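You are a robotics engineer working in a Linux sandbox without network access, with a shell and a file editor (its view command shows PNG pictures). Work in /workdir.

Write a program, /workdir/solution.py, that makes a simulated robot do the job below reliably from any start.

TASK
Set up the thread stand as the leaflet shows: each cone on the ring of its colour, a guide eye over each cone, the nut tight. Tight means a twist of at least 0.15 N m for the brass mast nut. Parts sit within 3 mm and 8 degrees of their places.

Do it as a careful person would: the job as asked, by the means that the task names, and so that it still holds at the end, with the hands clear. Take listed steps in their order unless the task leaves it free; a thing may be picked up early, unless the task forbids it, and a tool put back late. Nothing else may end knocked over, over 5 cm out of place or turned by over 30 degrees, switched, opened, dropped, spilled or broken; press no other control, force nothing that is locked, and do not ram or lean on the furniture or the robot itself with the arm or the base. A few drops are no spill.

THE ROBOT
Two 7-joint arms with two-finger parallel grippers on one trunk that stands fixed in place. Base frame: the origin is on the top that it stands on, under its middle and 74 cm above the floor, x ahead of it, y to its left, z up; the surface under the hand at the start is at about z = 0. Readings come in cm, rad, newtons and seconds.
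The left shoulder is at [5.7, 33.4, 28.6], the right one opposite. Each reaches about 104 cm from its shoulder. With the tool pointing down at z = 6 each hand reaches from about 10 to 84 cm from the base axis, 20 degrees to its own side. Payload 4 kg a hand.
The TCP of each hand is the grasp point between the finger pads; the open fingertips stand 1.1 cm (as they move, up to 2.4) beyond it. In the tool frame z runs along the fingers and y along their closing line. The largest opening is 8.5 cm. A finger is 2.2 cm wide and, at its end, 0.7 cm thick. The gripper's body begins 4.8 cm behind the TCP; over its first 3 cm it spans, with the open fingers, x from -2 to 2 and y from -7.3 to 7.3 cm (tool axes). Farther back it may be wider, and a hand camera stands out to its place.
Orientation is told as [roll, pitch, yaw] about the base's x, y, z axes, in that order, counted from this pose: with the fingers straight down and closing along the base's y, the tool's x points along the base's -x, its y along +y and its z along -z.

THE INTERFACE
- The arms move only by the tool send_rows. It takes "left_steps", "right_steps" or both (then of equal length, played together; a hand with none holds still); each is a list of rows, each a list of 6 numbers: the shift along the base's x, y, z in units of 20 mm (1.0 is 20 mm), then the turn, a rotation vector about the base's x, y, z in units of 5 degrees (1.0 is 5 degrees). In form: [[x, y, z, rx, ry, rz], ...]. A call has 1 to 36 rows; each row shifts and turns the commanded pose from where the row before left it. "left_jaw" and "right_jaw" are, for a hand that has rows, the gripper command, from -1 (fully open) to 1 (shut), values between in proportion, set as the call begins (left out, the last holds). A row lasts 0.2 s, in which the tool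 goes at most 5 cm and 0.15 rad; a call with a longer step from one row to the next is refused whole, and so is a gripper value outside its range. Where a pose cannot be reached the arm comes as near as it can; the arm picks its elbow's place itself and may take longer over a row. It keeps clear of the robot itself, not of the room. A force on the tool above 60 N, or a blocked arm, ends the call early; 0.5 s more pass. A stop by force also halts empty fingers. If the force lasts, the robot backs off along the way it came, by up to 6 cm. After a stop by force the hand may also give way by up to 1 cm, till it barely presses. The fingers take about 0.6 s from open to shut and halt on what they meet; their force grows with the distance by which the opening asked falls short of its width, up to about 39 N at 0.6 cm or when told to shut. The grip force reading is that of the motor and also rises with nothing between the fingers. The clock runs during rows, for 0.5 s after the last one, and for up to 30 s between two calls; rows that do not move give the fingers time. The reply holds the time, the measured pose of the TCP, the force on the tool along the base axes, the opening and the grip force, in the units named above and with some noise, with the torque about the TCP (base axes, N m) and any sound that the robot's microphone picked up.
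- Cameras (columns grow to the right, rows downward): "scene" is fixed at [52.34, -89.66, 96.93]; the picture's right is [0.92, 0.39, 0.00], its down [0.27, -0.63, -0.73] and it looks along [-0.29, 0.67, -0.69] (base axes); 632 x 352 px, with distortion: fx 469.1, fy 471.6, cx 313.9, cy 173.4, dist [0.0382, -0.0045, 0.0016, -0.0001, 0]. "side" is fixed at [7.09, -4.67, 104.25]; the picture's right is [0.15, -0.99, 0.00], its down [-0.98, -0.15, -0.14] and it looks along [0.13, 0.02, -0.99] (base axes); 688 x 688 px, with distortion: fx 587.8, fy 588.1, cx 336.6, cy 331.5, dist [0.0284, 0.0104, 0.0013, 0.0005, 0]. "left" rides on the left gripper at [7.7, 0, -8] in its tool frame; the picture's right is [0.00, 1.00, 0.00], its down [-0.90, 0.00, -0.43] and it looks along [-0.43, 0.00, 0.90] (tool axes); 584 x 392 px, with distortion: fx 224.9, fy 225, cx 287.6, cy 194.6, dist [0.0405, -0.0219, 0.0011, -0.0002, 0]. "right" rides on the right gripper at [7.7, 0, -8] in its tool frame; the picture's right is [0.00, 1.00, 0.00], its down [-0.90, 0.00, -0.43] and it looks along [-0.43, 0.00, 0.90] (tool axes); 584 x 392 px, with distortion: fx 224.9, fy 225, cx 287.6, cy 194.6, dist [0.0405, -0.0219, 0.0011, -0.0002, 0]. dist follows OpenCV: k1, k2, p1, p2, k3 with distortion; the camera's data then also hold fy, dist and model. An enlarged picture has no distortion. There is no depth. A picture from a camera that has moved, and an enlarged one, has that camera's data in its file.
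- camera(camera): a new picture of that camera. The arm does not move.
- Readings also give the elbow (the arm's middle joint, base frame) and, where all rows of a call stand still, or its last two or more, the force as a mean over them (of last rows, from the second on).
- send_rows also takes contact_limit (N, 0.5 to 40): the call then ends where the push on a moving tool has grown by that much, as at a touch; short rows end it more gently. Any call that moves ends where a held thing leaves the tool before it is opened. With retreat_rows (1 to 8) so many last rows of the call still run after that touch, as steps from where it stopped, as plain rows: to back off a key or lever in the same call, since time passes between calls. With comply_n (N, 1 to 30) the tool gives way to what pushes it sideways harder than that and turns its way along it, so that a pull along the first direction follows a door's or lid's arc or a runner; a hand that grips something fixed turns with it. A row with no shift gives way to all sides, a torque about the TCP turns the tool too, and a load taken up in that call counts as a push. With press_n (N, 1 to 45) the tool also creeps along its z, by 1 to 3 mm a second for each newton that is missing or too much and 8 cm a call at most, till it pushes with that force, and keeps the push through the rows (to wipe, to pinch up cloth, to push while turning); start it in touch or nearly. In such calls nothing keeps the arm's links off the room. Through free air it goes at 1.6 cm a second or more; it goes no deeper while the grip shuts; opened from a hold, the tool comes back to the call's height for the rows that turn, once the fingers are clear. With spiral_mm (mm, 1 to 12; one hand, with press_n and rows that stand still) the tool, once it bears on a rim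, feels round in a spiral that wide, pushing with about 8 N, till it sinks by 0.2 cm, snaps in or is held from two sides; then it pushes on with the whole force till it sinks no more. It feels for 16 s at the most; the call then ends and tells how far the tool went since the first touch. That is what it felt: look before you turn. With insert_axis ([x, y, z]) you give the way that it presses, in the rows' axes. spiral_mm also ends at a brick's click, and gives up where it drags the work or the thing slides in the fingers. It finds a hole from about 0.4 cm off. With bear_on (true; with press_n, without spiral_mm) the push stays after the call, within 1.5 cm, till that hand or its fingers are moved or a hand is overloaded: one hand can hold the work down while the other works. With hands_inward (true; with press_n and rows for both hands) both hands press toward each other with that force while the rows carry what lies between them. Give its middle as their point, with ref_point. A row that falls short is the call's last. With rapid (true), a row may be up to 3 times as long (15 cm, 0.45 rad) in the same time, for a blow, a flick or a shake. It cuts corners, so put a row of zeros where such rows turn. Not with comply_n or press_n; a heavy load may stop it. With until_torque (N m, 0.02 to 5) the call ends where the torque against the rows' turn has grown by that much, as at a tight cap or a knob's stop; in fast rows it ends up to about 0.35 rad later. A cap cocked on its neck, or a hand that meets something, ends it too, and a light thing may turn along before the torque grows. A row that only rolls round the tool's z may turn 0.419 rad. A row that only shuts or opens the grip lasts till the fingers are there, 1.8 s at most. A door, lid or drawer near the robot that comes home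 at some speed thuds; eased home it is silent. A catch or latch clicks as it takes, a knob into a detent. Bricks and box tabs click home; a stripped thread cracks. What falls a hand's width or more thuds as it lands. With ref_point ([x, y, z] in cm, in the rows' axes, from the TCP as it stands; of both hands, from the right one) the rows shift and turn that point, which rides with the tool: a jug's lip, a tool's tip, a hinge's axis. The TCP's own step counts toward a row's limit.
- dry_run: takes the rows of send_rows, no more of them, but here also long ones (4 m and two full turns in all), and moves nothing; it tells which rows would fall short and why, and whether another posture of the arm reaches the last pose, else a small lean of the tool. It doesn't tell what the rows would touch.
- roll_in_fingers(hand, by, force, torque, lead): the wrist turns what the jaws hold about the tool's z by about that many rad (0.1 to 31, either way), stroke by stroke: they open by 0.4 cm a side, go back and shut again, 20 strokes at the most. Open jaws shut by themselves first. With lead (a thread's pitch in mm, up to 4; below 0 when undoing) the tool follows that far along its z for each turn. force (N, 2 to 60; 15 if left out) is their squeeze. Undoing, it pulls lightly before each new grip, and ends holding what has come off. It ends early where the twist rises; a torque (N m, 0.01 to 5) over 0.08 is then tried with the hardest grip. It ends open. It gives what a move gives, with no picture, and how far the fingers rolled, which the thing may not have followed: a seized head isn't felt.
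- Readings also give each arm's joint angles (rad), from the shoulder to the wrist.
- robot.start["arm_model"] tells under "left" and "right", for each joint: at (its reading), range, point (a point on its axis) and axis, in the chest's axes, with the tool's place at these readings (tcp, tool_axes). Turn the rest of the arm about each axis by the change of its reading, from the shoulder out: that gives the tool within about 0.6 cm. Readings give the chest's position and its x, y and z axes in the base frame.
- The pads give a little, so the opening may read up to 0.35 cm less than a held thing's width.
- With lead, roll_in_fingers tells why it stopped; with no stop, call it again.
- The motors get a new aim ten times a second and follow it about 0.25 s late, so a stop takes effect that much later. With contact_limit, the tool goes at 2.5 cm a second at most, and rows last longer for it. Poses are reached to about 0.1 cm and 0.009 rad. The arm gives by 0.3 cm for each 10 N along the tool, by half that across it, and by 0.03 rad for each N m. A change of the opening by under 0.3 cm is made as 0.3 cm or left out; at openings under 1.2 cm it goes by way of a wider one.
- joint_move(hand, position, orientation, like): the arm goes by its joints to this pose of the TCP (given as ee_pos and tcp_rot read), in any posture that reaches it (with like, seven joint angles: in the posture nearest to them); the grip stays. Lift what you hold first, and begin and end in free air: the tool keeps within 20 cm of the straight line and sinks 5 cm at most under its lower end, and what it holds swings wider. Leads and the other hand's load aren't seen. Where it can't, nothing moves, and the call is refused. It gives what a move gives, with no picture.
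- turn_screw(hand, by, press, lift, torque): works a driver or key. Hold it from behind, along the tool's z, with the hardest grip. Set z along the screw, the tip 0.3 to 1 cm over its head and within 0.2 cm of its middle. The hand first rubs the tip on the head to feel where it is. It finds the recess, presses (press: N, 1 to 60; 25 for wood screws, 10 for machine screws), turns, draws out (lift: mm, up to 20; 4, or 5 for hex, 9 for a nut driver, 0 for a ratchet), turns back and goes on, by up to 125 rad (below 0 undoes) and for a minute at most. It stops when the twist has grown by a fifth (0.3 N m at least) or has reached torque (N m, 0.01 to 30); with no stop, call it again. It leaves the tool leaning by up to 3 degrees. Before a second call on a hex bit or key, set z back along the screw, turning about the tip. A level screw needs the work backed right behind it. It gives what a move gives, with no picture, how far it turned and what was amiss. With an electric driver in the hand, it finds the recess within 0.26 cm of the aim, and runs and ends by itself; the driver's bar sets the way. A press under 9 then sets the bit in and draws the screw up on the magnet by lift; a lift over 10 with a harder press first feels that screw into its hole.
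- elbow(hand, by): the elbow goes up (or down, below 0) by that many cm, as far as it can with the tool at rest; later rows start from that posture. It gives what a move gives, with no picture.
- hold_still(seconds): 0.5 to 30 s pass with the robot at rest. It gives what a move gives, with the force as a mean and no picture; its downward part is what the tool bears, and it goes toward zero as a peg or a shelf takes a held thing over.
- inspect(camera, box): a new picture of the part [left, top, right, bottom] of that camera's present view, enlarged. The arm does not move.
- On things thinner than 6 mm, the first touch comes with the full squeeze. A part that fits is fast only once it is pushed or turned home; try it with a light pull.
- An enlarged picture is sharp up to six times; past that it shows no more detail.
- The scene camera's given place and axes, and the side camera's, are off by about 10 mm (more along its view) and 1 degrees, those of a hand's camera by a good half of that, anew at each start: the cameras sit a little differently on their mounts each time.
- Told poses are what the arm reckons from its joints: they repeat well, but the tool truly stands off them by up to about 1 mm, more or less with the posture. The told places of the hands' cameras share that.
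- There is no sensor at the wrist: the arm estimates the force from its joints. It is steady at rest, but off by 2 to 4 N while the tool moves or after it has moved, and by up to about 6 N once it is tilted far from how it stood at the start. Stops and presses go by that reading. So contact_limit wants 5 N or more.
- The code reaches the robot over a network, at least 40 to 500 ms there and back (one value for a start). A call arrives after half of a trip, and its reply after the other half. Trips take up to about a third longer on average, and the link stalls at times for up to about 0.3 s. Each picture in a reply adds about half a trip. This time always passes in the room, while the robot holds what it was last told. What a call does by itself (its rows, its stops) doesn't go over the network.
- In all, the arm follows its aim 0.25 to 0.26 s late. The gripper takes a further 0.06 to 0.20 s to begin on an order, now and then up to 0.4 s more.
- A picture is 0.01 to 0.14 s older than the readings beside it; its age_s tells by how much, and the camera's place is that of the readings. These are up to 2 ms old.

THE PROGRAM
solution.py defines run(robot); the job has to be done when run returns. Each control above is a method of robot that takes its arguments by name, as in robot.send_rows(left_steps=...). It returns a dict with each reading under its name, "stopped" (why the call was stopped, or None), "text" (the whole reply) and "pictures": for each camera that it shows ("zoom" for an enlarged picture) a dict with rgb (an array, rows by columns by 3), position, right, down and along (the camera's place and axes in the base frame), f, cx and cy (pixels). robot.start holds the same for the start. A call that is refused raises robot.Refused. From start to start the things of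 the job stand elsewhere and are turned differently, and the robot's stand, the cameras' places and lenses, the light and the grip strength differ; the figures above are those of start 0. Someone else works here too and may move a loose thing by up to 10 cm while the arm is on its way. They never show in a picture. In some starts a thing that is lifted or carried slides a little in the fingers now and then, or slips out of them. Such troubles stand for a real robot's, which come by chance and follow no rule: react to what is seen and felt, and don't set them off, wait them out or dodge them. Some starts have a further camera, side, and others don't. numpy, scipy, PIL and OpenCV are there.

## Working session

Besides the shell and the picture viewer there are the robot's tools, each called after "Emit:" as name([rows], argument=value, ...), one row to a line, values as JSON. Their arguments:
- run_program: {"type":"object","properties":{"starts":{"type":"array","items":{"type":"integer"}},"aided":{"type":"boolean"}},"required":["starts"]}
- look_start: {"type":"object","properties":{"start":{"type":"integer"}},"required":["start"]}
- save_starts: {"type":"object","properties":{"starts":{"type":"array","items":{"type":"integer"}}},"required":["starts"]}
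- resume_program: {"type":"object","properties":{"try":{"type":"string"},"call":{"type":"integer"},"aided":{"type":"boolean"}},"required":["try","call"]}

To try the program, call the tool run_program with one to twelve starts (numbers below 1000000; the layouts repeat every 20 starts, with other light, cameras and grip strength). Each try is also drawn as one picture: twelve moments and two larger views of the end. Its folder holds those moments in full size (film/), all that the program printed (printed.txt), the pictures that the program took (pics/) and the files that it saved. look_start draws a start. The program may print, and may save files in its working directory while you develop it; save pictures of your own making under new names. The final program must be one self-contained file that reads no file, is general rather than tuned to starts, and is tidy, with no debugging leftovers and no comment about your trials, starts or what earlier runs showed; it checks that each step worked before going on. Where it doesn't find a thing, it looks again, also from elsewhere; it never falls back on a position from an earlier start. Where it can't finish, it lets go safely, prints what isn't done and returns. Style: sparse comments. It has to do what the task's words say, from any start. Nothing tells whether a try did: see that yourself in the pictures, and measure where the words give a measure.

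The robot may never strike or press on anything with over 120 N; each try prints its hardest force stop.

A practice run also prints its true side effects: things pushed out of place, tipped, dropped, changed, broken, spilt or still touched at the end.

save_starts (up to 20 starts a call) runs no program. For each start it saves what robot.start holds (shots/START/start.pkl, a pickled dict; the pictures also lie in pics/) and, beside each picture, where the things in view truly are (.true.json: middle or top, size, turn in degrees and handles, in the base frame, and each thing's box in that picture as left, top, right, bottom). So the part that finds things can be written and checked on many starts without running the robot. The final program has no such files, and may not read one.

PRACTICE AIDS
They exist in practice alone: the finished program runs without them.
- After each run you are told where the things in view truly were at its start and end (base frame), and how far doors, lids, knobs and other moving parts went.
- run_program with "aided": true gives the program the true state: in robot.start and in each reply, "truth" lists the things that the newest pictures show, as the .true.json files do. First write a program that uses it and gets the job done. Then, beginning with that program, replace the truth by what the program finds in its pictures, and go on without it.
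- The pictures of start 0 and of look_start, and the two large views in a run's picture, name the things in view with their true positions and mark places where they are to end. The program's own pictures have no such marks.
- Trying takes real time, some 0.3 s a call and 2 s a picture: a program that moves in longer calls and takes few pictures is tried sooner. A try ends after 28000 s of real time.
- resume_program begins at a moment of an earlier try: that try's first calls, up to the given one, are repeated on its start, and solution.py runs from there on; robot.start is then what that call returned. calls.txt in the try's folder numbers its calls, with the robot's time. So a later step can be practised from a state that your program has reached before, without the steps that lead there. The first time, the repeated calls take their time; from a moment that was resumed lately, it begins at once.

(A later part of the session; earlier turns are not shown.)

Emit:
run_program(starts=[462,463,464,465,466,467,468,469,470,471,472,473])

```text
start 462: the program ran to its end; ended at 1033 s after 568 calls; force stops 0; side effects: none; picture: runs/043_start462/film.png
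truly, at the start (base frame, cm): thread stand base middle [30.1, 5.0, 2.7], turned -88.0 degrees; felt washer middle [45.7, 35.7, 0.4], turned 75.0 degrees; cone holder middle [13.7, -15.2, 1.7], turned 23.0 degrees; felt washer middle [29.2, 38.3, 0.4], turned -8.0 degrees; cone holder middle [35.1, -9.8, 1.7], turned -175.0 degrees; felt washer middle [21.3, 23.5, 0.4], turned 7.0 degrees; cone holder middle [24.6, -11.9, 1.7], turned -143.0 degrees; blue thread cone middle [42.4, 24.8, 5.0], turned 100.0 degrees; red thread cone middle [46.8, -3.8, 5.0], turned -113.0 degrees; yellow thread cone middle [46.8, 16.0, 5.0], turned 92.0 degrees; stand mast middle [46.8, 7.0, 10.1], turned -67.0 degrees; thread guide middle [34.1, -23.2, 0.8], turned 146.0 degrees; brass mast nut middle [13.9, 14.7, 0.7], turned 135.0 degrees; mast block middle [46.8, 7.0, 1.8], turned -67.0 degrees; green thread cone middle [48.0, -17.0, 5.0], turned 90.0 degrees; leaflet middle [63.9, 18.3, 13.3], turned -89.0 degrees
truly, at the end (base frame, cm): thread stand base middle [30.1, 5.0, 2.7], turned -88.0 degrees; felt washer middle [35.5, 5.2, 1.8], turned 16.0 degrees; cone holder middle [27.5, 0.3, 3.9], turned 2.0 degrees; felt washer middle [27.3, 9.6, 1.8], turned -66.0 degrees; cone holder middle [27.3, 9.7, 3.9], turned -150.0 degrees; felt washer middle [27.6, 0.3, 1.8], turned -13.0 degrees; cone holder middle [35.5, 5.2, 3.9], turned -141.0 degrees; blue thread cone middle [35.4, 5.2, 7.2], turned -9.0 degrees; red thread cone middle [27.3, 9.7, 7.2], turned -37.0 degrees; yellow thread cone middle [27.5, 0.4, 7.2], turned 101.0 degrees; stand mast middle [30.1, 5.0, 10.7], turned -27.0 degrees; thread guide middle [29.4, 3.9, 18.2], turned 151.0 degrees; brass mast nut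 middle [30.1, 5.0, 19.7], turned 105.0 degrees; form plate middle [26.5, -62.5, 1.3], turned -84.0 degrees; chest section middle [27.8, -49.5, 1.2], turned -79.0 degrees; belly section middle [36.1, -62.0, 1.2], turned -95.0 degrees
Trying again: the cone slipped out of the fingers.
Trying again: the blue cone had fallen.
Trying again: the left arm does not get the blue cone to its seat.
Trying again: the cone slipped out of the fingers.
Trying again: the blue cone had fallen.
The thread stand is set up.

start 463: the program ran to its end; ended at 715 s after 410 calls; force stops 0; side effects: none; picture: runs/043_start463/film.png
truly, at the start (base frame, cm): thread stand base middle [24.2, 6.3, 2.7], turned -89.0 degrees; felt washer middle [17.5, 28.3, 0.4], turned 29.0 degrees; cone holder middle [13.4, -17.7, 1.7], turned -90.0 degrees; felt washer middle [28.1, 25.6, 0.4], turned -20.0 degrees; cone holder middle [33.7, -8.4, 1.7], turned 156.0 degrees; felt washer middle [28.9, 39.4, 0.4], turned 19.0 degrees; cone holder middle [13.4, -10.1, 1.7], turned -97.0 degrees; blue thread cone middle [40.4, 30.2, 5.0], turned -41.0 degrees; red thread cone middle [25.0, -10.4, 5.0], turned -82.0 degrees; yellow thread cone middle [40.0, 17.8, 5.0], turned 13.0 degrees; stand mast middle [42.1, 5.6, 10.1], turned -87.0 degrees; thread guide middle [31.5, -22.7, 0.8], turned -55.0 degrees; brass mast nut middle [5.8, 12.8, 0.7], turned -68.0 degrees; mast block middle [42.1, 5.6, 1.8], turned -87.0 degrees; green thread cone middle [43.0, -17.0, 5.0], turned 90.0 degrees; leaflet middle [58.2, 6.9, 13.3], turned -91.0 degrees
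truly, at the end (base frame, cm): thread stand base middle [24.2, 6.3, 2.7], turned -89.0 degrees; felt washer middle [21.6, 1.6, 1.8], turned 53.0 degrees; cone holder middle [21.5, 1.5, 3.9], turned -126.0 degrees; felt washer middle [29.6, 6.3, 1.8], turned -18.0 degrees; cone holder middle [29.6, 6.3, 3.9], turned 172.0 degrees; felt washer middle [21.4, 11.0, 1.8], turned 21.0 degrees; cone holder middle [21.5, 10.9, 3.9], turned -58.0 degrees; blue thread cone middle [29.6, 6.4, 7.2], turned -87.0 degrees; red thread cone middle [21.5, 10.9, 7.2], turned -66.0 degrees; yellow thread cone middle [21.6, 1.6, 7.2], turned -61.0 degrees; stand mast middle [24.2, 6.2, 10.7], turned -90.0 degrees; thread guide middle [25.5, 6.2, 18.2], turned -90.0 degrees; brass mast nut middle [24.2, 6.2, 19.7], turned -109.0 degrees; form plate middle [21.5, -62.5, 1.3], turned -84.0 degrees; chest section middle [22.8, -49.5, 1.2], turned -79.0 degrees; belly section middle [31.1, -62.0, 1.2], turned -95.0 degrees
Trying again: the mast slipped out of the fingers.
The thread stand is set up.

start 464: the program ran to its end; ended at 880 s after 482 calls; force stops 0; side effects: none; picture: runs/043_start464/film.png
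truly, at the start (base frame, cm): thread stand base middle [25.6, -9.2, 2.7], turned -94.0 degrees; felt washer middle [36.4, 8.5, 0.4], turned 49.0 degrees; cone holder middle [25.9, -30.6, 1.7], turned -75.0 degrees; felt washer middle [27.8, 21.3, 0.4], turned 136.0 degrees; cone holder middle [30.1, -39.6, 1.7], turned -9.0 degrees; felt washer middle [13.4, 11.5, 0.4], turned -92.0 degrees; cone holder middle [19.5, -32.4, 1.7], turned -106.0 degrees; blue thread cone middle [48.6, 16.2, 5.0], turned -61.0 degrees; red thread cone middle [46.0, -22.9, 5.0], turned 124.0 degrees; yellow thread cone middle [36.9, 20.7, 5.0], turned -3.0 degrees; stand mast middle [47.2, -9.1, 10.1], turned -106.0 degrees; thread guide middle [18.4, -47.9, 0.8], turned -87.0 degrees; brass mast nut middle [44.9, -1.7, 0.7], turned 104.0 degrees; green thread cone middle [48.0, -32.0, 5.0], turned 90.0 degrees; leaflet middle [63.6, -11.0, 13.3], turned -90.0 degrees; mast block middle [47.2, -9.1, 1.8], turned -106.0 degrees
truly, at the end (base frame, cm): thread stand base middle [25.6, -9.2, 2.7], turned -94.0 degrees; felt washer middle [31.0, -9.7, 1.8], turned 22.0 degrees; cone holder middle [23.3, -4.3, 3.9], turned -28.0 degrees; felt washer middle [23.3, -4.3, 1.8], turned 129.0 degrees; cone holder middle [31.0, -9.6, 3.9], turned 30.0 degrees; felt washer middle [22.5, -13.7, 1.8], turned -27.0 degrees; cone holder middle [22.6, -13.6, 3.9], turned -95.0 degrees; blue thread cone middle [31.0, -9.6, 7.2], turned -95.0 degrees; red thread cone middle [23.2, -4.2, 7.2], turned 176.0 degrees; yellow thread cone middle [22.6, -13.6, 7.2], turned -14.0 degrees; stand mast middle [25.6, -9.2, 10.7], turned -95.0 degrees; thread guide middle [25.1, -8.0, 18.2], turned 25.0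 degrees; brass mast nut middle [25.6, -9.2, 19.7], turned 79.0 degrees; chest section middle [27.8, -64.5, 1.2], turned -79.0 degrees; hip section middle [37.8, -64.5, 1.2], turned -102.0 degrees
Trying again: the washer slipped out of the fingers.
Trying again: the washer slipped out of the fingers.
Trying again: the fingers got no hold of the nut.
Trying again: the nut is not where it was.
The thread stand is set up.

start 465: the program ran to its end; ended at 992 s after 627 calls; force stops 0; side effects: none; picture: runs/043_start465/film.png
truly, at the start (base frame, cm): thread stand base middle [27.8, 10.2, 2.7], turned -134.0 degrees; felt washer middle [12.9, 20.5, 0.4], turned -39.0 degrees; cone holder middle [11.0, 3.4, 1.7], turned 134.0 degrees; felt washer middle [36.0, 29.1, 0.4], turned -107.0 degrees; cone holder middle [-8.0, 10.5, 1.7], turned -168.0 degrees; felt washer middle [29.5, 42.3, 0.4], turned 52.0 degrees; cone holder middle [8.6, -3.7, 1.7], turned -92.0 degrees; blue thread cone middle [49.5, 16.4, 5.0], turned -15.0 degrees; red thread cone middle [45.4, 6.4, 5.0], turned 121.0 degrees; yellow thread cone middle [51.6, 27.9, 5.0], turned 118.0 degrees; stand mast middle [35.7, -3.2, 10.1], turned -145.0 degrees; thread guide middle [2.1, -16.2, 0.8], turned -110.0 degrees; brass mast nut middle [2.0, 12.1, 0.7], turned 46.0 degrees; leaflet middle [48.3, -13.0, 13.3], turned -135.0 degrees; mast block middle [35.7, -3.2, 1.8], turned -145.0 degrees; green thread cone middle [21.9, -17.7, 5.0], turned 45.0 degrees
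truly, at the end (base frame, cm): thread stand base middle [27.8, 10.2, 2.7], turned -134.0 degrees; felt washer middle [22.6, 8.7, 1.8], turned -61.0 degrees; cone holder middle [29.0, 15.4, 3.9], turned 157.0 degrees; felt washer middle [31.7, 6.5, 1.8], turned -104.0 degrees; cone holder middle [31.6, 6.5, 3.9], turned 147.0 degrees; felt washer middle [29.1, 15.4, 1.8], turned -7.0 degrees; cone holder middle [22.5, 8.7, 3.9], turned -76.0 degrees; blue thread cone middle [31.6, 6.4, 7.2], turned -6.0 degrees; red thread cone middle [29.1, 15.4, 7.2], turned 138.0 degrees; yellow thread cone middle [22.5, 8.7, 7.2], turned 74.0 degrees; stand mast middle [27.8, 10.2, 10.7], turned -134.0 degrees; thread guide middle [28.1, 11.5, 18.2], turned -15.0 degrees; brass mast nut middle [27.8, 10.2, 19.7], turned 8.0 degrees; green thread cone middle [21.9, -17.7, 5.0], turned 45.0 degrees; leaflet middle [48.3, -13.0, 13.3], turned -135.0 degrees
Trying again: the washer is not where it was.
The thread stand is set up.

start 466: the program ran to its end; ended at 744 s after 418 calls; force stops 0; side effects: none; picture: runs/043_start466/film.png
truly, at the start (base frame, cm): thread stand base middle [26.3, 42.7, 2.7], turned -97.0 degrees; felt washer middle [17.9, 82.1, 0.4], turned -71.0 degrees; cone holder middle [46.2, 30.9, 1.7], turned 2.0 degrees; felt washer middle [10.0, 64.7, 0.4], turned 177.0 degrees; cone holder middle [17.4, 28.6, 1.7], turned -97.0 degrees; felt washer middle [50.4, 70.9, 0.4], turned -100.0 degrees; cone holder middle [18.8, 20.7, 1.7], turned 65.0 degrees; blue thread cone middle [33.6, 64.5, 5.0], turned 139.0 degrees; red thread cone middle [38.1, 8.2, 5.0], turned 179.0 degrees; yellow thread cone middle [32.5, 78.5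, 5.0], turned -25.0 degrees; stand mast middle [43.8, 39.0, 10.1], turned -79.0 degrees; thread guide middle [30.4, 21.9, 0.8], turned -54.0 degrees; brass mast nut middle [10.9, 10.2, 0.7], turned -73.0 degrees; green thread cone middle [48.0, 23.0, 5.0], turned 90.0 degrees; hip section middle [37.7, -9.6, 1.2], turned -102.0 degrees; chest section middle [27.8, -9.5, 1.2], turned -79.0 degrees
truly, at the end (base frame, cm): thread stand base middle [26.3, 42.7, 2.7], turned -97.0 degrees; felt washer middle [24.3, 47.8, 1.8], turned -93.0 degrees; cone holder middle [31.7, 42.0, 3.9], turned 10.0 degrees; felt washer middle [31.7, 42.0, 1.8], turned 120.0 degrees; cone holder middle [23.1, 38.4, 3.9], turned -52.0 degrees; felt washer middle [23.0, 38.4, 1.8], turned -159.0 degrees; cone holder middle [24.3, 47.7, 3.9], turned 177.0 degrees; blue thread cone middle [31.7, 42.0, 7.2], turned 109.0 degrees; red thread cone middle [24.3, 47.7, 7.2], turned -105.0 degrees; yellow thread cone middle [23.0, 38.5, 7.2], turned -55.0 degrees; stand mast middle [26.3, 42.7, 10.7], turned -35.0 degrees; thread guide middle [25.8, 44.0, 18.2], turned 22.0 degrees; brass mast nut middle [26.3, 42.7, 19.7], turned -55.0 degrees; midriff section middle [26.3, -51.9, 1.2], turned -108.0 degrees
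The thread stand is set up.

start 467: the program ran to its end; ended at 721 s after 381 calls; force stops 0; side effects: none; picture: runs/043_start467/film.png
truly, at the start (base frame, cm): thread stand base middle [27.4, -10.3, 2.7], turned -89.0 degrees; felt washer middle [45.2, 11.7, 0.4], turned 10.0 degrees; cone holder middle [8.9, -42.8, 1.7], turned 31.0 degrees; felt washer middle [25.8, 13.7, 0.4], turned -11.0 degrees; cone holder middle [7.8, -17.7, 1.7], turned -112.0 degrees; felt washer middle [37.0, 10.6, 0.4], turned -106.0 degrees; cone holder middle [20.3, -35.4, 1.7], turned 133.0 degrees; blue thread cone middle [36.7, 18.8, 5.0], turned 101.0 degrees; red thread cone middle [45.7, -45.5, 5.0], turned 154.0 degrees; yellow thread cone middle [47.6, -1.3, 5.0], turned -45.0 degrees; stand mast middle [45.9, -12.2, 10.1], turned -65.0 degrees; thread guide middle [33.6, -35.4, 0.8], turned -22.0 degrees; brass mast nut middle [32.4, 3.3, 0.7], turned 36.0 degrees; green thread cone middle [48.0, -32.0, 5.0], turned 90.0 degrees; leaflet middle [63.3, -11.0, 13.3], turned -91.0 degrees; mast block middle [45.9, -12.2, 1.8], turned -65.0 degrees
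truly, at the end (base frame, cm): thread stand base middle [27.4, -10.3, 2.7], turned -89.0 degrees; felt washer middle [24.6, -5.7, 1.8], turned -28.0 degrees; cone holder middle [24.7, -15.0, 3.9], turned 152.0 degrees; felt washer middle [32.8, -10.2, 1.8], turned -32.0 degrees; cone holder middle [32.8, -10.2, 3.9], turned -88.0 degrees; felt washer middle [24.8, -15.0, 1.8], turned -149.0 degrees; cone holder middle [24.6, -5.7, 3.9], turned 179.0 degrees; blue thread cone middle [32.8, -10.2, 7.2], turned 79.0 degrees; red thread cone middle [24.5, -5.7, 7.2], turned -131.0 degrees; yellow thread cone middle [24.8, -15.1, 7.2], turned -38.0 degrees; stand mast middle [27.3, -10.3, 10.7], turned -27.0 degrees; thread guide middle [26.7, -9.2, 18.2], turned 31.0 degrees; brass mast nut middle [27.4, -10.3, 19.7], turned 20.0 degrees; chest section middle [27.8, -64.5, 1.2], turned -79.0 degrees; hip section middle [37.8, -64.5, 1.2], turned -102.0 degrees
The thread stand is set up.

start 468: the program ran to its end; ended at 683 s after 371 calls; force stops 0; side effects: none; picture: runs/043_start468/film.png
truly, at the start (base frame, cm): thread stand base middle [31.2, -7.1, 2.7], turned -88.0 degrees; felt washer middle [15.3, 26.3, 0.4], turned 14.0 degrees; cone holder middle [23.9, -23.2, 1.7], turned 74.0 degrees; felt washer middle [10.0, 7.6, 0.4], turned -100.0 degrees; cone holder middle [24.4, -32.8, 1.7], turned 94.0 degrees; felt washer middle [28.9, 20.0, 0.4], turned -147.0 degrees; cone holder middle [16.5, -9.7, 1.7], turned 24.0 degrees; blue thread cone middle [47.0, 8.1, 5.0], turned 125.0 degrees; red thread cone middle [14.3, -21.9, 5.0], turned -7.0 degrees; yellow thread cone middle [50.1, 21.7, 5.0], turned -79.0 degrees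; stand mast middle [46.7, -10.2, 10.1], turned -88.0 degrees; thread guide middle [34.9, -28.3, 0.8], turned 27.0 degrees; brass mast nut middle [25.6, 9.1, 0.7], turned -44.0 degrees; green thread cone middle [48.0, -27.0, 5.0], turned 90.0 degrees; leaflet middle [63.1, -8.9, 13.3], turned -92.0 degrees; mast block middle [46.7, -10.2, 1.8], turned -88.0 degrees
truly, at the end (base frame, cm): thread stand base middle [31.2, -7.1, 2.7], turned -89.0 degrees; felt washer middle [28.6, -11.8, 1.8], turned 70.0 degrees; cone holder middle [28.4, -2.5, 3.9], turned 83.0 degrees; felt washer middle [28.4, -2.4, 1.8], turned -92.0 degrees; cone holder middle [28.7, -11.8, 3.9], turned 103.0 degrees; felt washer middle [36.7, -6.9, 1.8], turned -174.0 degrees; cone holder middle [36.7, -6.9, 3.9], turned 26.0 degrees; blue thread cone middle [36.7, -6.9, 7.2], turned 104.0 degrees; red thread cone middle [28.4, -2.5, 7.2], turned -28.0 degrees; yellow thread cone middle [28.7, -11.9, 7.2], turned -133.0 degrees; stand mast middle [31.2, -7.0, 10.7], turned -88.0 degrees; thread guide middle [30.5, -5.9, 18.2], turned 31.0 degrees; brass mast nut middle [31.2, -7.0, 19.7], turned -76.0 degrees; chest section middle [27.8, -59.5, 1.2], turned -79.0 degrees; form plate middle [26.5, -72.5, 1.3], turned -84.0 degrees; hip section middle [37.7, -59.6, 1.2], turned -102.0 degrees
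The thread stand is set up.

start 469: the program ran to its end; ended at 829 s after 379 calls; force stops 0; side effects: none; picture: runs/043_start469/film.png
truly, at the start (base frame, cm): thread stand base middle [31.6, -5.9, 2.7], turned -94.0 degrees; felt washer middle [46.0, 13.8, 0.4], turned 62.0 degrees; cone holder middle [26.8, -22.5, 1.7], turned -58.0 degrees; felt washer middle [54.3, 25.6, 0.4], turned 5.0 degrees; cone holder middle [25.3, -33.4, 1.7], turned 71.0 degrees; felt washer middle [34.1, 13.1, 0.4], turned 57.0 degrees; cone holder middle [14.9, -17.0, 1.7], turned -131.0 degrees; blue thread cone middle [33.3, 22.9, 5.0], turned 25.0 degrees; red thread cone middle [47.2, -15.2, 5.0], turned 100.0 degrees; yellow thread cone middle [35.8, -23.9, 5.0], turned 71.0 degrees; stand mast middle [47.7, -5.1, 10.1], turned -95.0 degrees; thread guide middle [36.7, -40.9, 0.8], turned -95.0 degrees; brass mast nut middle [31.2, -30.8, 0.7], turned 91.0 degrees; green thread cone middle [48.0, -27.0, 5.0], turned 90.0 degrees; mast block middle [47.7, -5.1, 1.8], turned -95.0 degrees; leaflet middle [63.1, -4.1, 13.3], turned -89.0 degrees
truly, at the end (base frame, cm): thread stand base middle [31.6, -5.9, 2.7], turned -94.0 degrees; felt washer middle [37.0, -6.2, 1.8], turned 87.0 degrees; cone holder middle [29.2, -1.1, 3.9], turned -47.0 degrees; felt washer middle [28.6, -10.5, 1.8], turned -29.0 degrees; cone holder middle [28.6, -10.5, 3.9], turned 83.0 degrees; felt washer middle [29.2, -1.0, 1.8], turned 46.0 degrees; cone holder middle [37.0, -6.3, 3.9], turned -105.0 degrees; blue thread cone middle [37.0, -6.3, 7.2], turned -9.0 degrees; red thread cone middle [29.2, -1.1, 7.2], turned 96.0 degrees; yellow thread cone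 middle [28.6, -10.5, 7.2], turned 67.0 degrees; stand mast middle [31.6, -5.9, 10.7], turned -94.0 degrees; thread guide middle [33.0, -6.0, 18.2], turned -95.0 degrees; brass mast nut middle [31.6, -5.9, 19.7], turned 115.0 degrees; chest section middle [27.8, -59.5, 1.2], turned -79.0 degrees; hip section middle [37.8, -59.5, 1.2], turned -102.0 degrees; form plate middle [26.5, -72.5, 1.3], turned -84.0 degrees
The thread stand is set up.

start 470: the program ran to its end; ended at 641 s after 364 calls; force stops 0; side effects: none; picture: runs/043_start470/film.png
truly, at the start (base frame, cm): thread stand base middle [20.2, -6.0, 2.7], turned 10.0 degrees; felt washer middle [32.0, 15.3, 0.4], turned -41.0 degrees; cone holder middle [36.8, -27.0, 1.7], turned 100.0 degrees; felt washer middle [35.0, 28.2, 0.4], turned -24.0 degrees; cone holder middle [23.8, -30.1, 1.7], turned -9.0 degrees; felt washer middle [11.5, 10.3, 0.4], turned -97.0 degrees; cone holder middle [17.3, -26.7, 1.7], turned 93.0 degrees; blue thread cone middle [40.9, 18.5, 5.0], turned 93.0 degrees; red thread cone middle [38.2, -11.6, 5.0], turned 48.0 degrees; yellow thread cone middle [47.8, 8.2, 5.0], turned -97.0 degrees; stand mast middle [47.6, -9.5, 10.1], turned -101.0 degrees; thread guide middle [33.2, -42.6, 0.8], turned -72.0 degrees; brass mast nut middle [46.1, -0.2, 0.7], turned 61.0 degrees; green thread cone middle [48.0, -27.0, 5.0], turned 90.0 degrees; mast block middle [47.6, -9.5, 1.8], turned -101.0 degrees; leaflet middle [63.2, -3.5, 13.3], turned -90.0 degrees
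truly, at the end (base frame, cm): thread stand base middle [20.3, -6.0, 2.7], turned 10.0 degrees; felt washer middle [19.3, -0.7, 1.8], turned -29.0 degrees; cone holder middle [19.3, -0.7, 3.9], turned 95.0 degrees; felt washer middle [16.1, -9.5, 1.8], turned -73.0 degrees; cone holder middle [25.3, -7.9, 3.9], turned 1.0 degrees; felt washer middle [25.3, -7.8, 1.8], turned -116.0 degrees; cone holder middle [16.1, -9.5, 3.9], turned 103.0 degrees; blue thread cone middle [19.3, -0.7, 7.2], turned 50.0 degrees; red thread cone middle [16.2, -9.6, 7.2], turned 28.0 degrees; yellow thread cone middle [25.4, -7.9, 7.2], turned -132.0 degrees; stand mast middle [20.2, -6.0, 10.7], turned -108.0 degrees; thread guide middle [20.0, -4.7, 18.2], turned 11.0 degrees; brass mast nut middle [20.3, -6.0, 19.7], turned 66.0 degrees; chest section middle [27.8, -59.5, 1.2], turned -79.0 degrees; form plate middle [26.5, -72.5, 1.3], turned -84.0 degrees; hip section middle [37.8, -59.5, 1.2], turned -102.0 degrees
The thread stand is set up.

start 471: the program ran to its end; ended at 769 s after 394 calls; force stops 0; side effects: none; picture: runs/043_start471/film.png
truly, at the start (base frame, cm): thread stand base middle [31.2, 6.0, 2.7], turned 5.0 degrees; felt washer middle [37.7, 31.8, 0.4], turned -174.0 degrees; cone holder middle [10.4, -19.4, 1.7], turned 9.0 degrees; felt washer middle [14.4, 23.1, 0.4], turned -2.0 degrees; cone holder middle [29.9, -8.8, 1.7], turned 155.0 degrees; felt washer middle [28.0, 22.3, 0.4], turned 96.0 degrees; cone holder middle [17.3, -1.0, 1.7], turned -177.0 degrees; blue thread cone middle [19.1, 33.7, 5.0], turned 94.0 degrees; red thread cone middle [32.0, -16.5, 5.0], turned -21.0 degrees; yellow thread cone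 middle [44.8, 22.2, 5.0], turned 113.0 degrees; stand mast middle [46.5, 6.7, 10.1], turned -96.0 degrees; thread guide middle [20.4, -29.2, 0.8], turned -177.0 degrees; brass mast nut middle [20.6, -19.5, 0.7], turned -179.0 degrees; green thread cone middle [48.0, -17.0, 5.0], turned 90.0 degrees; leaflet middle [62.5, 1.6, 13.3], turned -91.0 degrees; mast block middle [46.5, 6.7, 1.8], turned -96.0 degrees
truly, at the end (base frame, cm): thread stand base middle [31.2, 6.0, 2.7], turned 5.0 degrees; felt washer middle [30.7, 11.3, 1.8], turned -178.0 degrees; cone holder middle [26.8, 2.9, 3.9], turned 44.0 degrees; felt washer middle [26.9, 2.9, 1.8], turned 28.0 degrees; cone holder middle [30.7, 11.4, 3.9], turned 175.0 degrees; felt washer middle [36.0, 3.8, 1.8], turned 68.0 degrees; cone holder middle [36.1, 3.8, 3.9], turned 145.0 degrees; blue thread cone middle [30.8, 11.5, 7.2], turned 85.0 degrees; red thread cone middle [26.8, 2.9, 7.2], turned 0.0 degrees; yellow thread cone middle [36.1, 3.7, 7.2], turned 89.0 degrees; stand mast middle [31.2, 6.0, 10.7], turned -54.0 degrees; thread guide middle [32.5, 5.4, 18.2], turned -116.0 degrees; brass mast nut middle [31.2, 6.0, 19.7], turned -168.0 degrees; form plate middle [26.5, -62.5, 1.3], turned -84.0 degrees; chest section middle [27.8, -49.5, 1.2], turned -79.0 degrees; belly section middle [36.1, -62.0, 1.2], turned -95.0 degrees
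The thread stand is set up.

start 472: the program ran to its end; ended at 753 s after 423 calls; force stops 0; side effects: none; picture: runs/043_start472/film.png
truly, at the start (base frame, cm): thread stand base middle [30.5, -5.0, 2.7], turned -90.0 degrees; felt washer middle [44.1, 14.8, 0.4], turned 111.0 degrees; cone holder middle [20.2, -35.3, 1.7], turned 119.0 degrees; felt washer middle [9.7, 20.3, 0.4], turned -78.0 degrees; cone holder middle [26.4, -20.0, 1.7], turned -87.0 degrees; felt washer middle [24.8, 12.7, 0.4], turned -163.0 degrees; cone holder middle [15.1, -21.3, 1.7], turned 24.0 degrees; blue thread cone middle [34.2, 13.7, 5.0], turned 6.0 degrees; red thread cone middle [47.5, -16.2, 5.0], turned 87.0 degrees; yellow thread cone middle [56.6, 17.7, 5.0], turned -100.0 degrees; stand mast middle [45.8, -7.1, 10.1], turned -72.0 degrees; thread guide middle [34.8, -33.0, 0.8], turned -85.0 degrees; brass mast nut middle [41.4, -19.7, 0.7], turned -8.0 degrees; green thread cone middle [48.0, -27.0, 5.0], turned 90.0 degrees; leaflet middle [64.0, -9.2, 13.3], turned -89.0 degrees; mast block middle [45.8, -7.1, 1.8], turned -72.0 degrees
truly, at the end (base frame, cm): thread stand base middle [30.5, -5.0, 2.7], turned -90.0 degrees; felt washer middle [36.0, -5.0, 1.8], turned 96.0 degrees; cone holder middle [27.8, -9.7, 3.9], turned 134.0 degrees; felt washer middle [27.8, -9.7, 1.8], turned -8.0 degrees; cone holder middle [35.9, -5.0, 3.9], turned -101.0 degrees; felt washer middle [27.8, -0.3, 1.8], turned -175.0 degrees; cone holder middle [27.8, -0.3, 3.9], turned 47.0 degrees; blue thread cone middle [35.9, -5.1, 7.2], turned -9.0 degrees; red thread cone middle [27.8, -0.3, 7.2], turned 80.0 degrees; yellow thread cone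 middle [27.8, -9.7, 7.2], turned -138.0 degrees; stand mast middle [30.5, -5.0, 10.7], turned -88.0 degrees; thread guide middle [29.9, -3.8, 18.2], turned 29.0 degrees; brass mast nut middle [30.5, -5.0, 19.7], turned 13.0 degrees; chest section middle [27.8, -59.5, 1.2], turned -79.0 degrees; form plate middle [26.5, -72.5, 1.3], turned -84.0 degrees; hip section middle [37.8, -59.5, 1.2], turned -102.0 degrees
Trying again: the washer is not where it was.
The thread stand is set up.

start 473: the program ran to its end; ended at 700 s after 412 calls; force stops 0; side effects: none; picture: runs/043_start473/film.png
truly, at the start (base frame, cm): thread stand base middle [17.8, 8.8, 2.7], turned -90.0 degrees; felt washer middle [16.1, 34.2, 0.4], turned 67.0 degrees; cone holder middle [9.5, -15.6, 1.7], turned -77.0 degrees; felt washer middle [18.6, 24.8, 0.4], turned -169.0 degrees; cone holder middle [0.8, -14.3, 1.7], turned 96.0 degrees; felt washer middle [30.4, 28.3, 0.4], turned -45.0 degrees; cone holder middle [35.4, -27.0, 1.7], turned 170.0 degrees; blue thread cone middle [38.5, 19.5, 5.0], turned 88.0 degrees; red thread cone middle [37.4, -2.3, 5.0], turned 11.0 degrees; yellow thread cone middle [32.8, 38.7, 5.0], turned 154.0 degrees; stand mast middle [36.7, 9.5, 10.1], turned -115.0 degrees; thread guide middle [22.8, -10.8, 0.8], turned -55.0 degrees; brass mast nut middle [20.0, -28.4, 0.7], turned 160.0 degrees; leaflet middle [53.7, 6.1, 13.3], turned -91.0 degrees; green thread cone middle [38.0, -12.0, 5.0], turned 90.0 degrees; mast block middle [36.7, 9.5, 1.8], turned -115.0 degrees
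truly, at the end (base frame, cm): thread stand base middle [17.8, 8.8, 2.7], turned -90.0 degrees; felt washer middle [15.1, 4.1, 1.8], turned 151.0 degrees; cone holder middle [15.1, 4.0, 3.9], turned -24.0 degrees; felt washer middle [15.0, 13.5, 1.8], turned -154.0 degrees; cone holder middle [15.0, 13.5, 3.9], turned 171.0 degrees; felt washer middle [23.1, 8.8, 1.8], turned -13.0 degrees; cone holder middle [23.2, 8.8, 3.9], turned -145.0 degrees; blue thread cone middle [23.2, 8.8, 7.2], turned 58.0 degrees; red thread cone middle [15.0, 13.4, 7.2], turned 71.0 degrees; yellow thread cone middle [15.1, 4.0, 7.2], turned 64.0 degrees; stand mast middle [17.7, 8.8, 10.7], turned -151.0 degrees; thread guide middle [19.1, 8.7, 18.2], turned -93.0 degrees; brass mast nut middle [17.7, 8.8, 19.7], turned 156.0 degrees; belly section middle [26.1, -57.0, 1.2], turned -95.0 degrees; form plate middle [16.5, -57.5, 1.3], turned -84.0 degrees; shoulder section middle [35.5, -57.0, 1.2], turned -105.0 degrees
Trying again: the washer slipped out of the fingers.
The thread stand is set up.
```

```bash
cd /workdir; python3 - <<'E'
import glob,os,cv2,numpy as np
ims=[]
for d in sorted(glob.glob('runs/043_start*')):
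    f=sorted(glob.glob(d+'/pics/*_zoom.png'),key=lambda f:int(os.path.basename(f).split('_')[0]))[-1]
    im=cv2.resize(cv2.imread(f),(375,252),interpolation=cv2.INTER_AREA); cv2.putText(im,d[-3:],(4,18),0,0.6,(0,255,0),2); ims.append(im)
cv2.imwrite('/tmp/a.png',np.vstack([np.hstack(ims[i:i+4]) for i in range(0,12,4)]))
E
md5sum solution.py runs/043_start462/solution.py
```

```text
635e6e42ff36c92c0100a1d7e8bf15f0  solution.py
635e6e42ff36c92c0100a1d7e8bf15f0  runs/043_start462/solution.py
```

View /tmp/a.png

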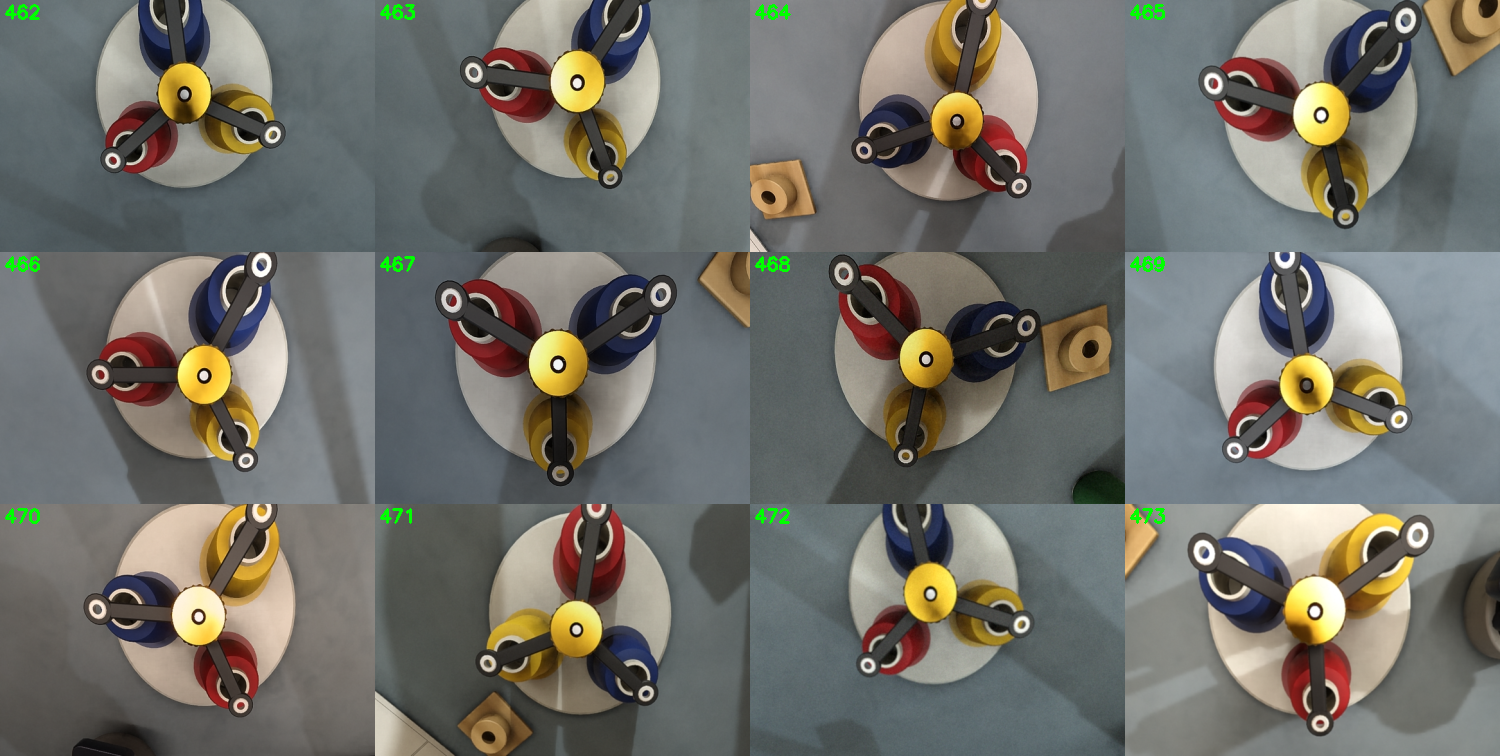

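View /workdir/runs/043_start462/film.png

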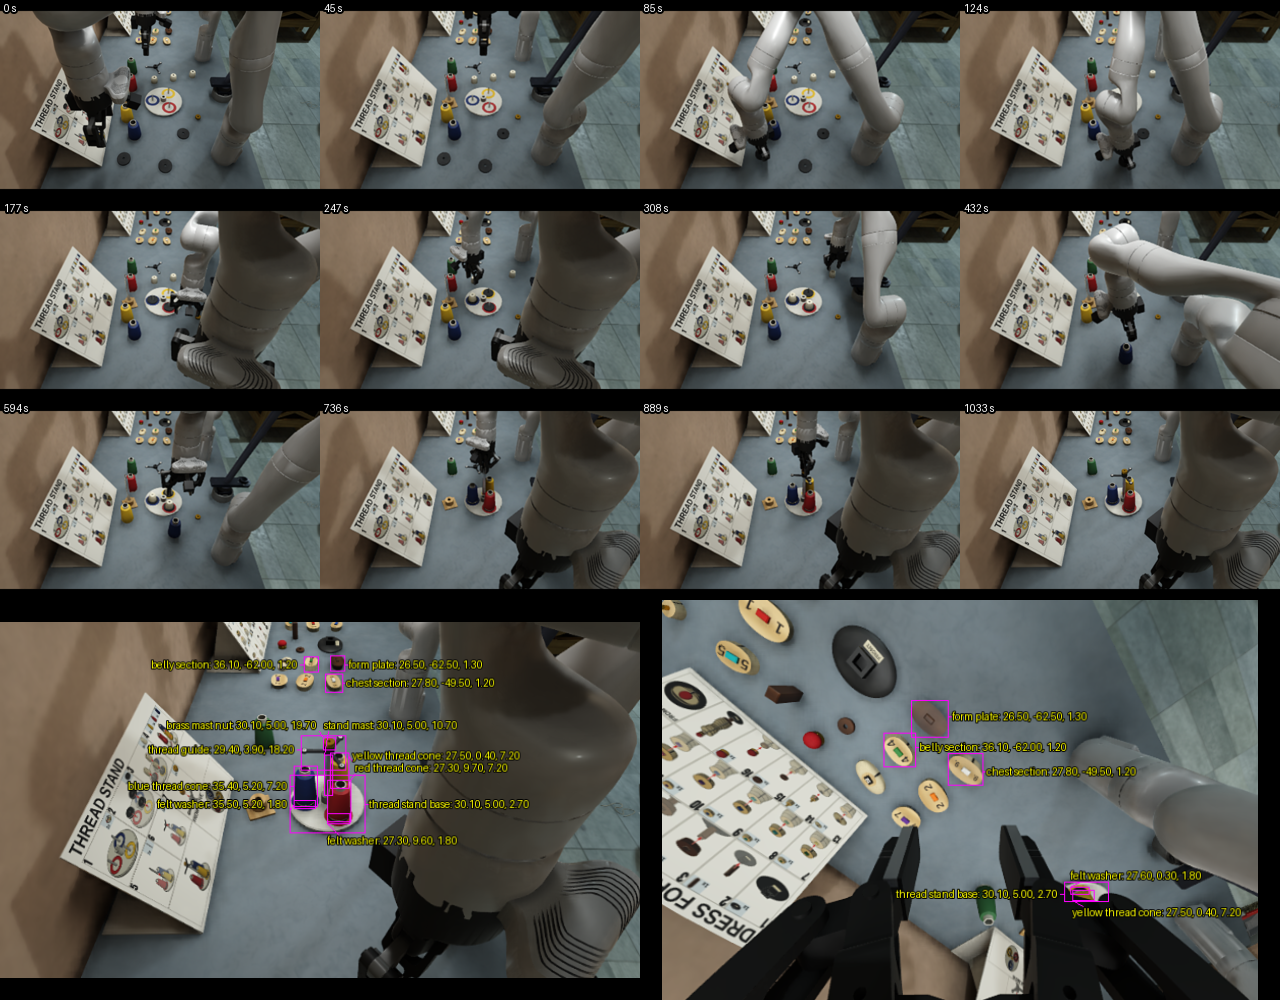

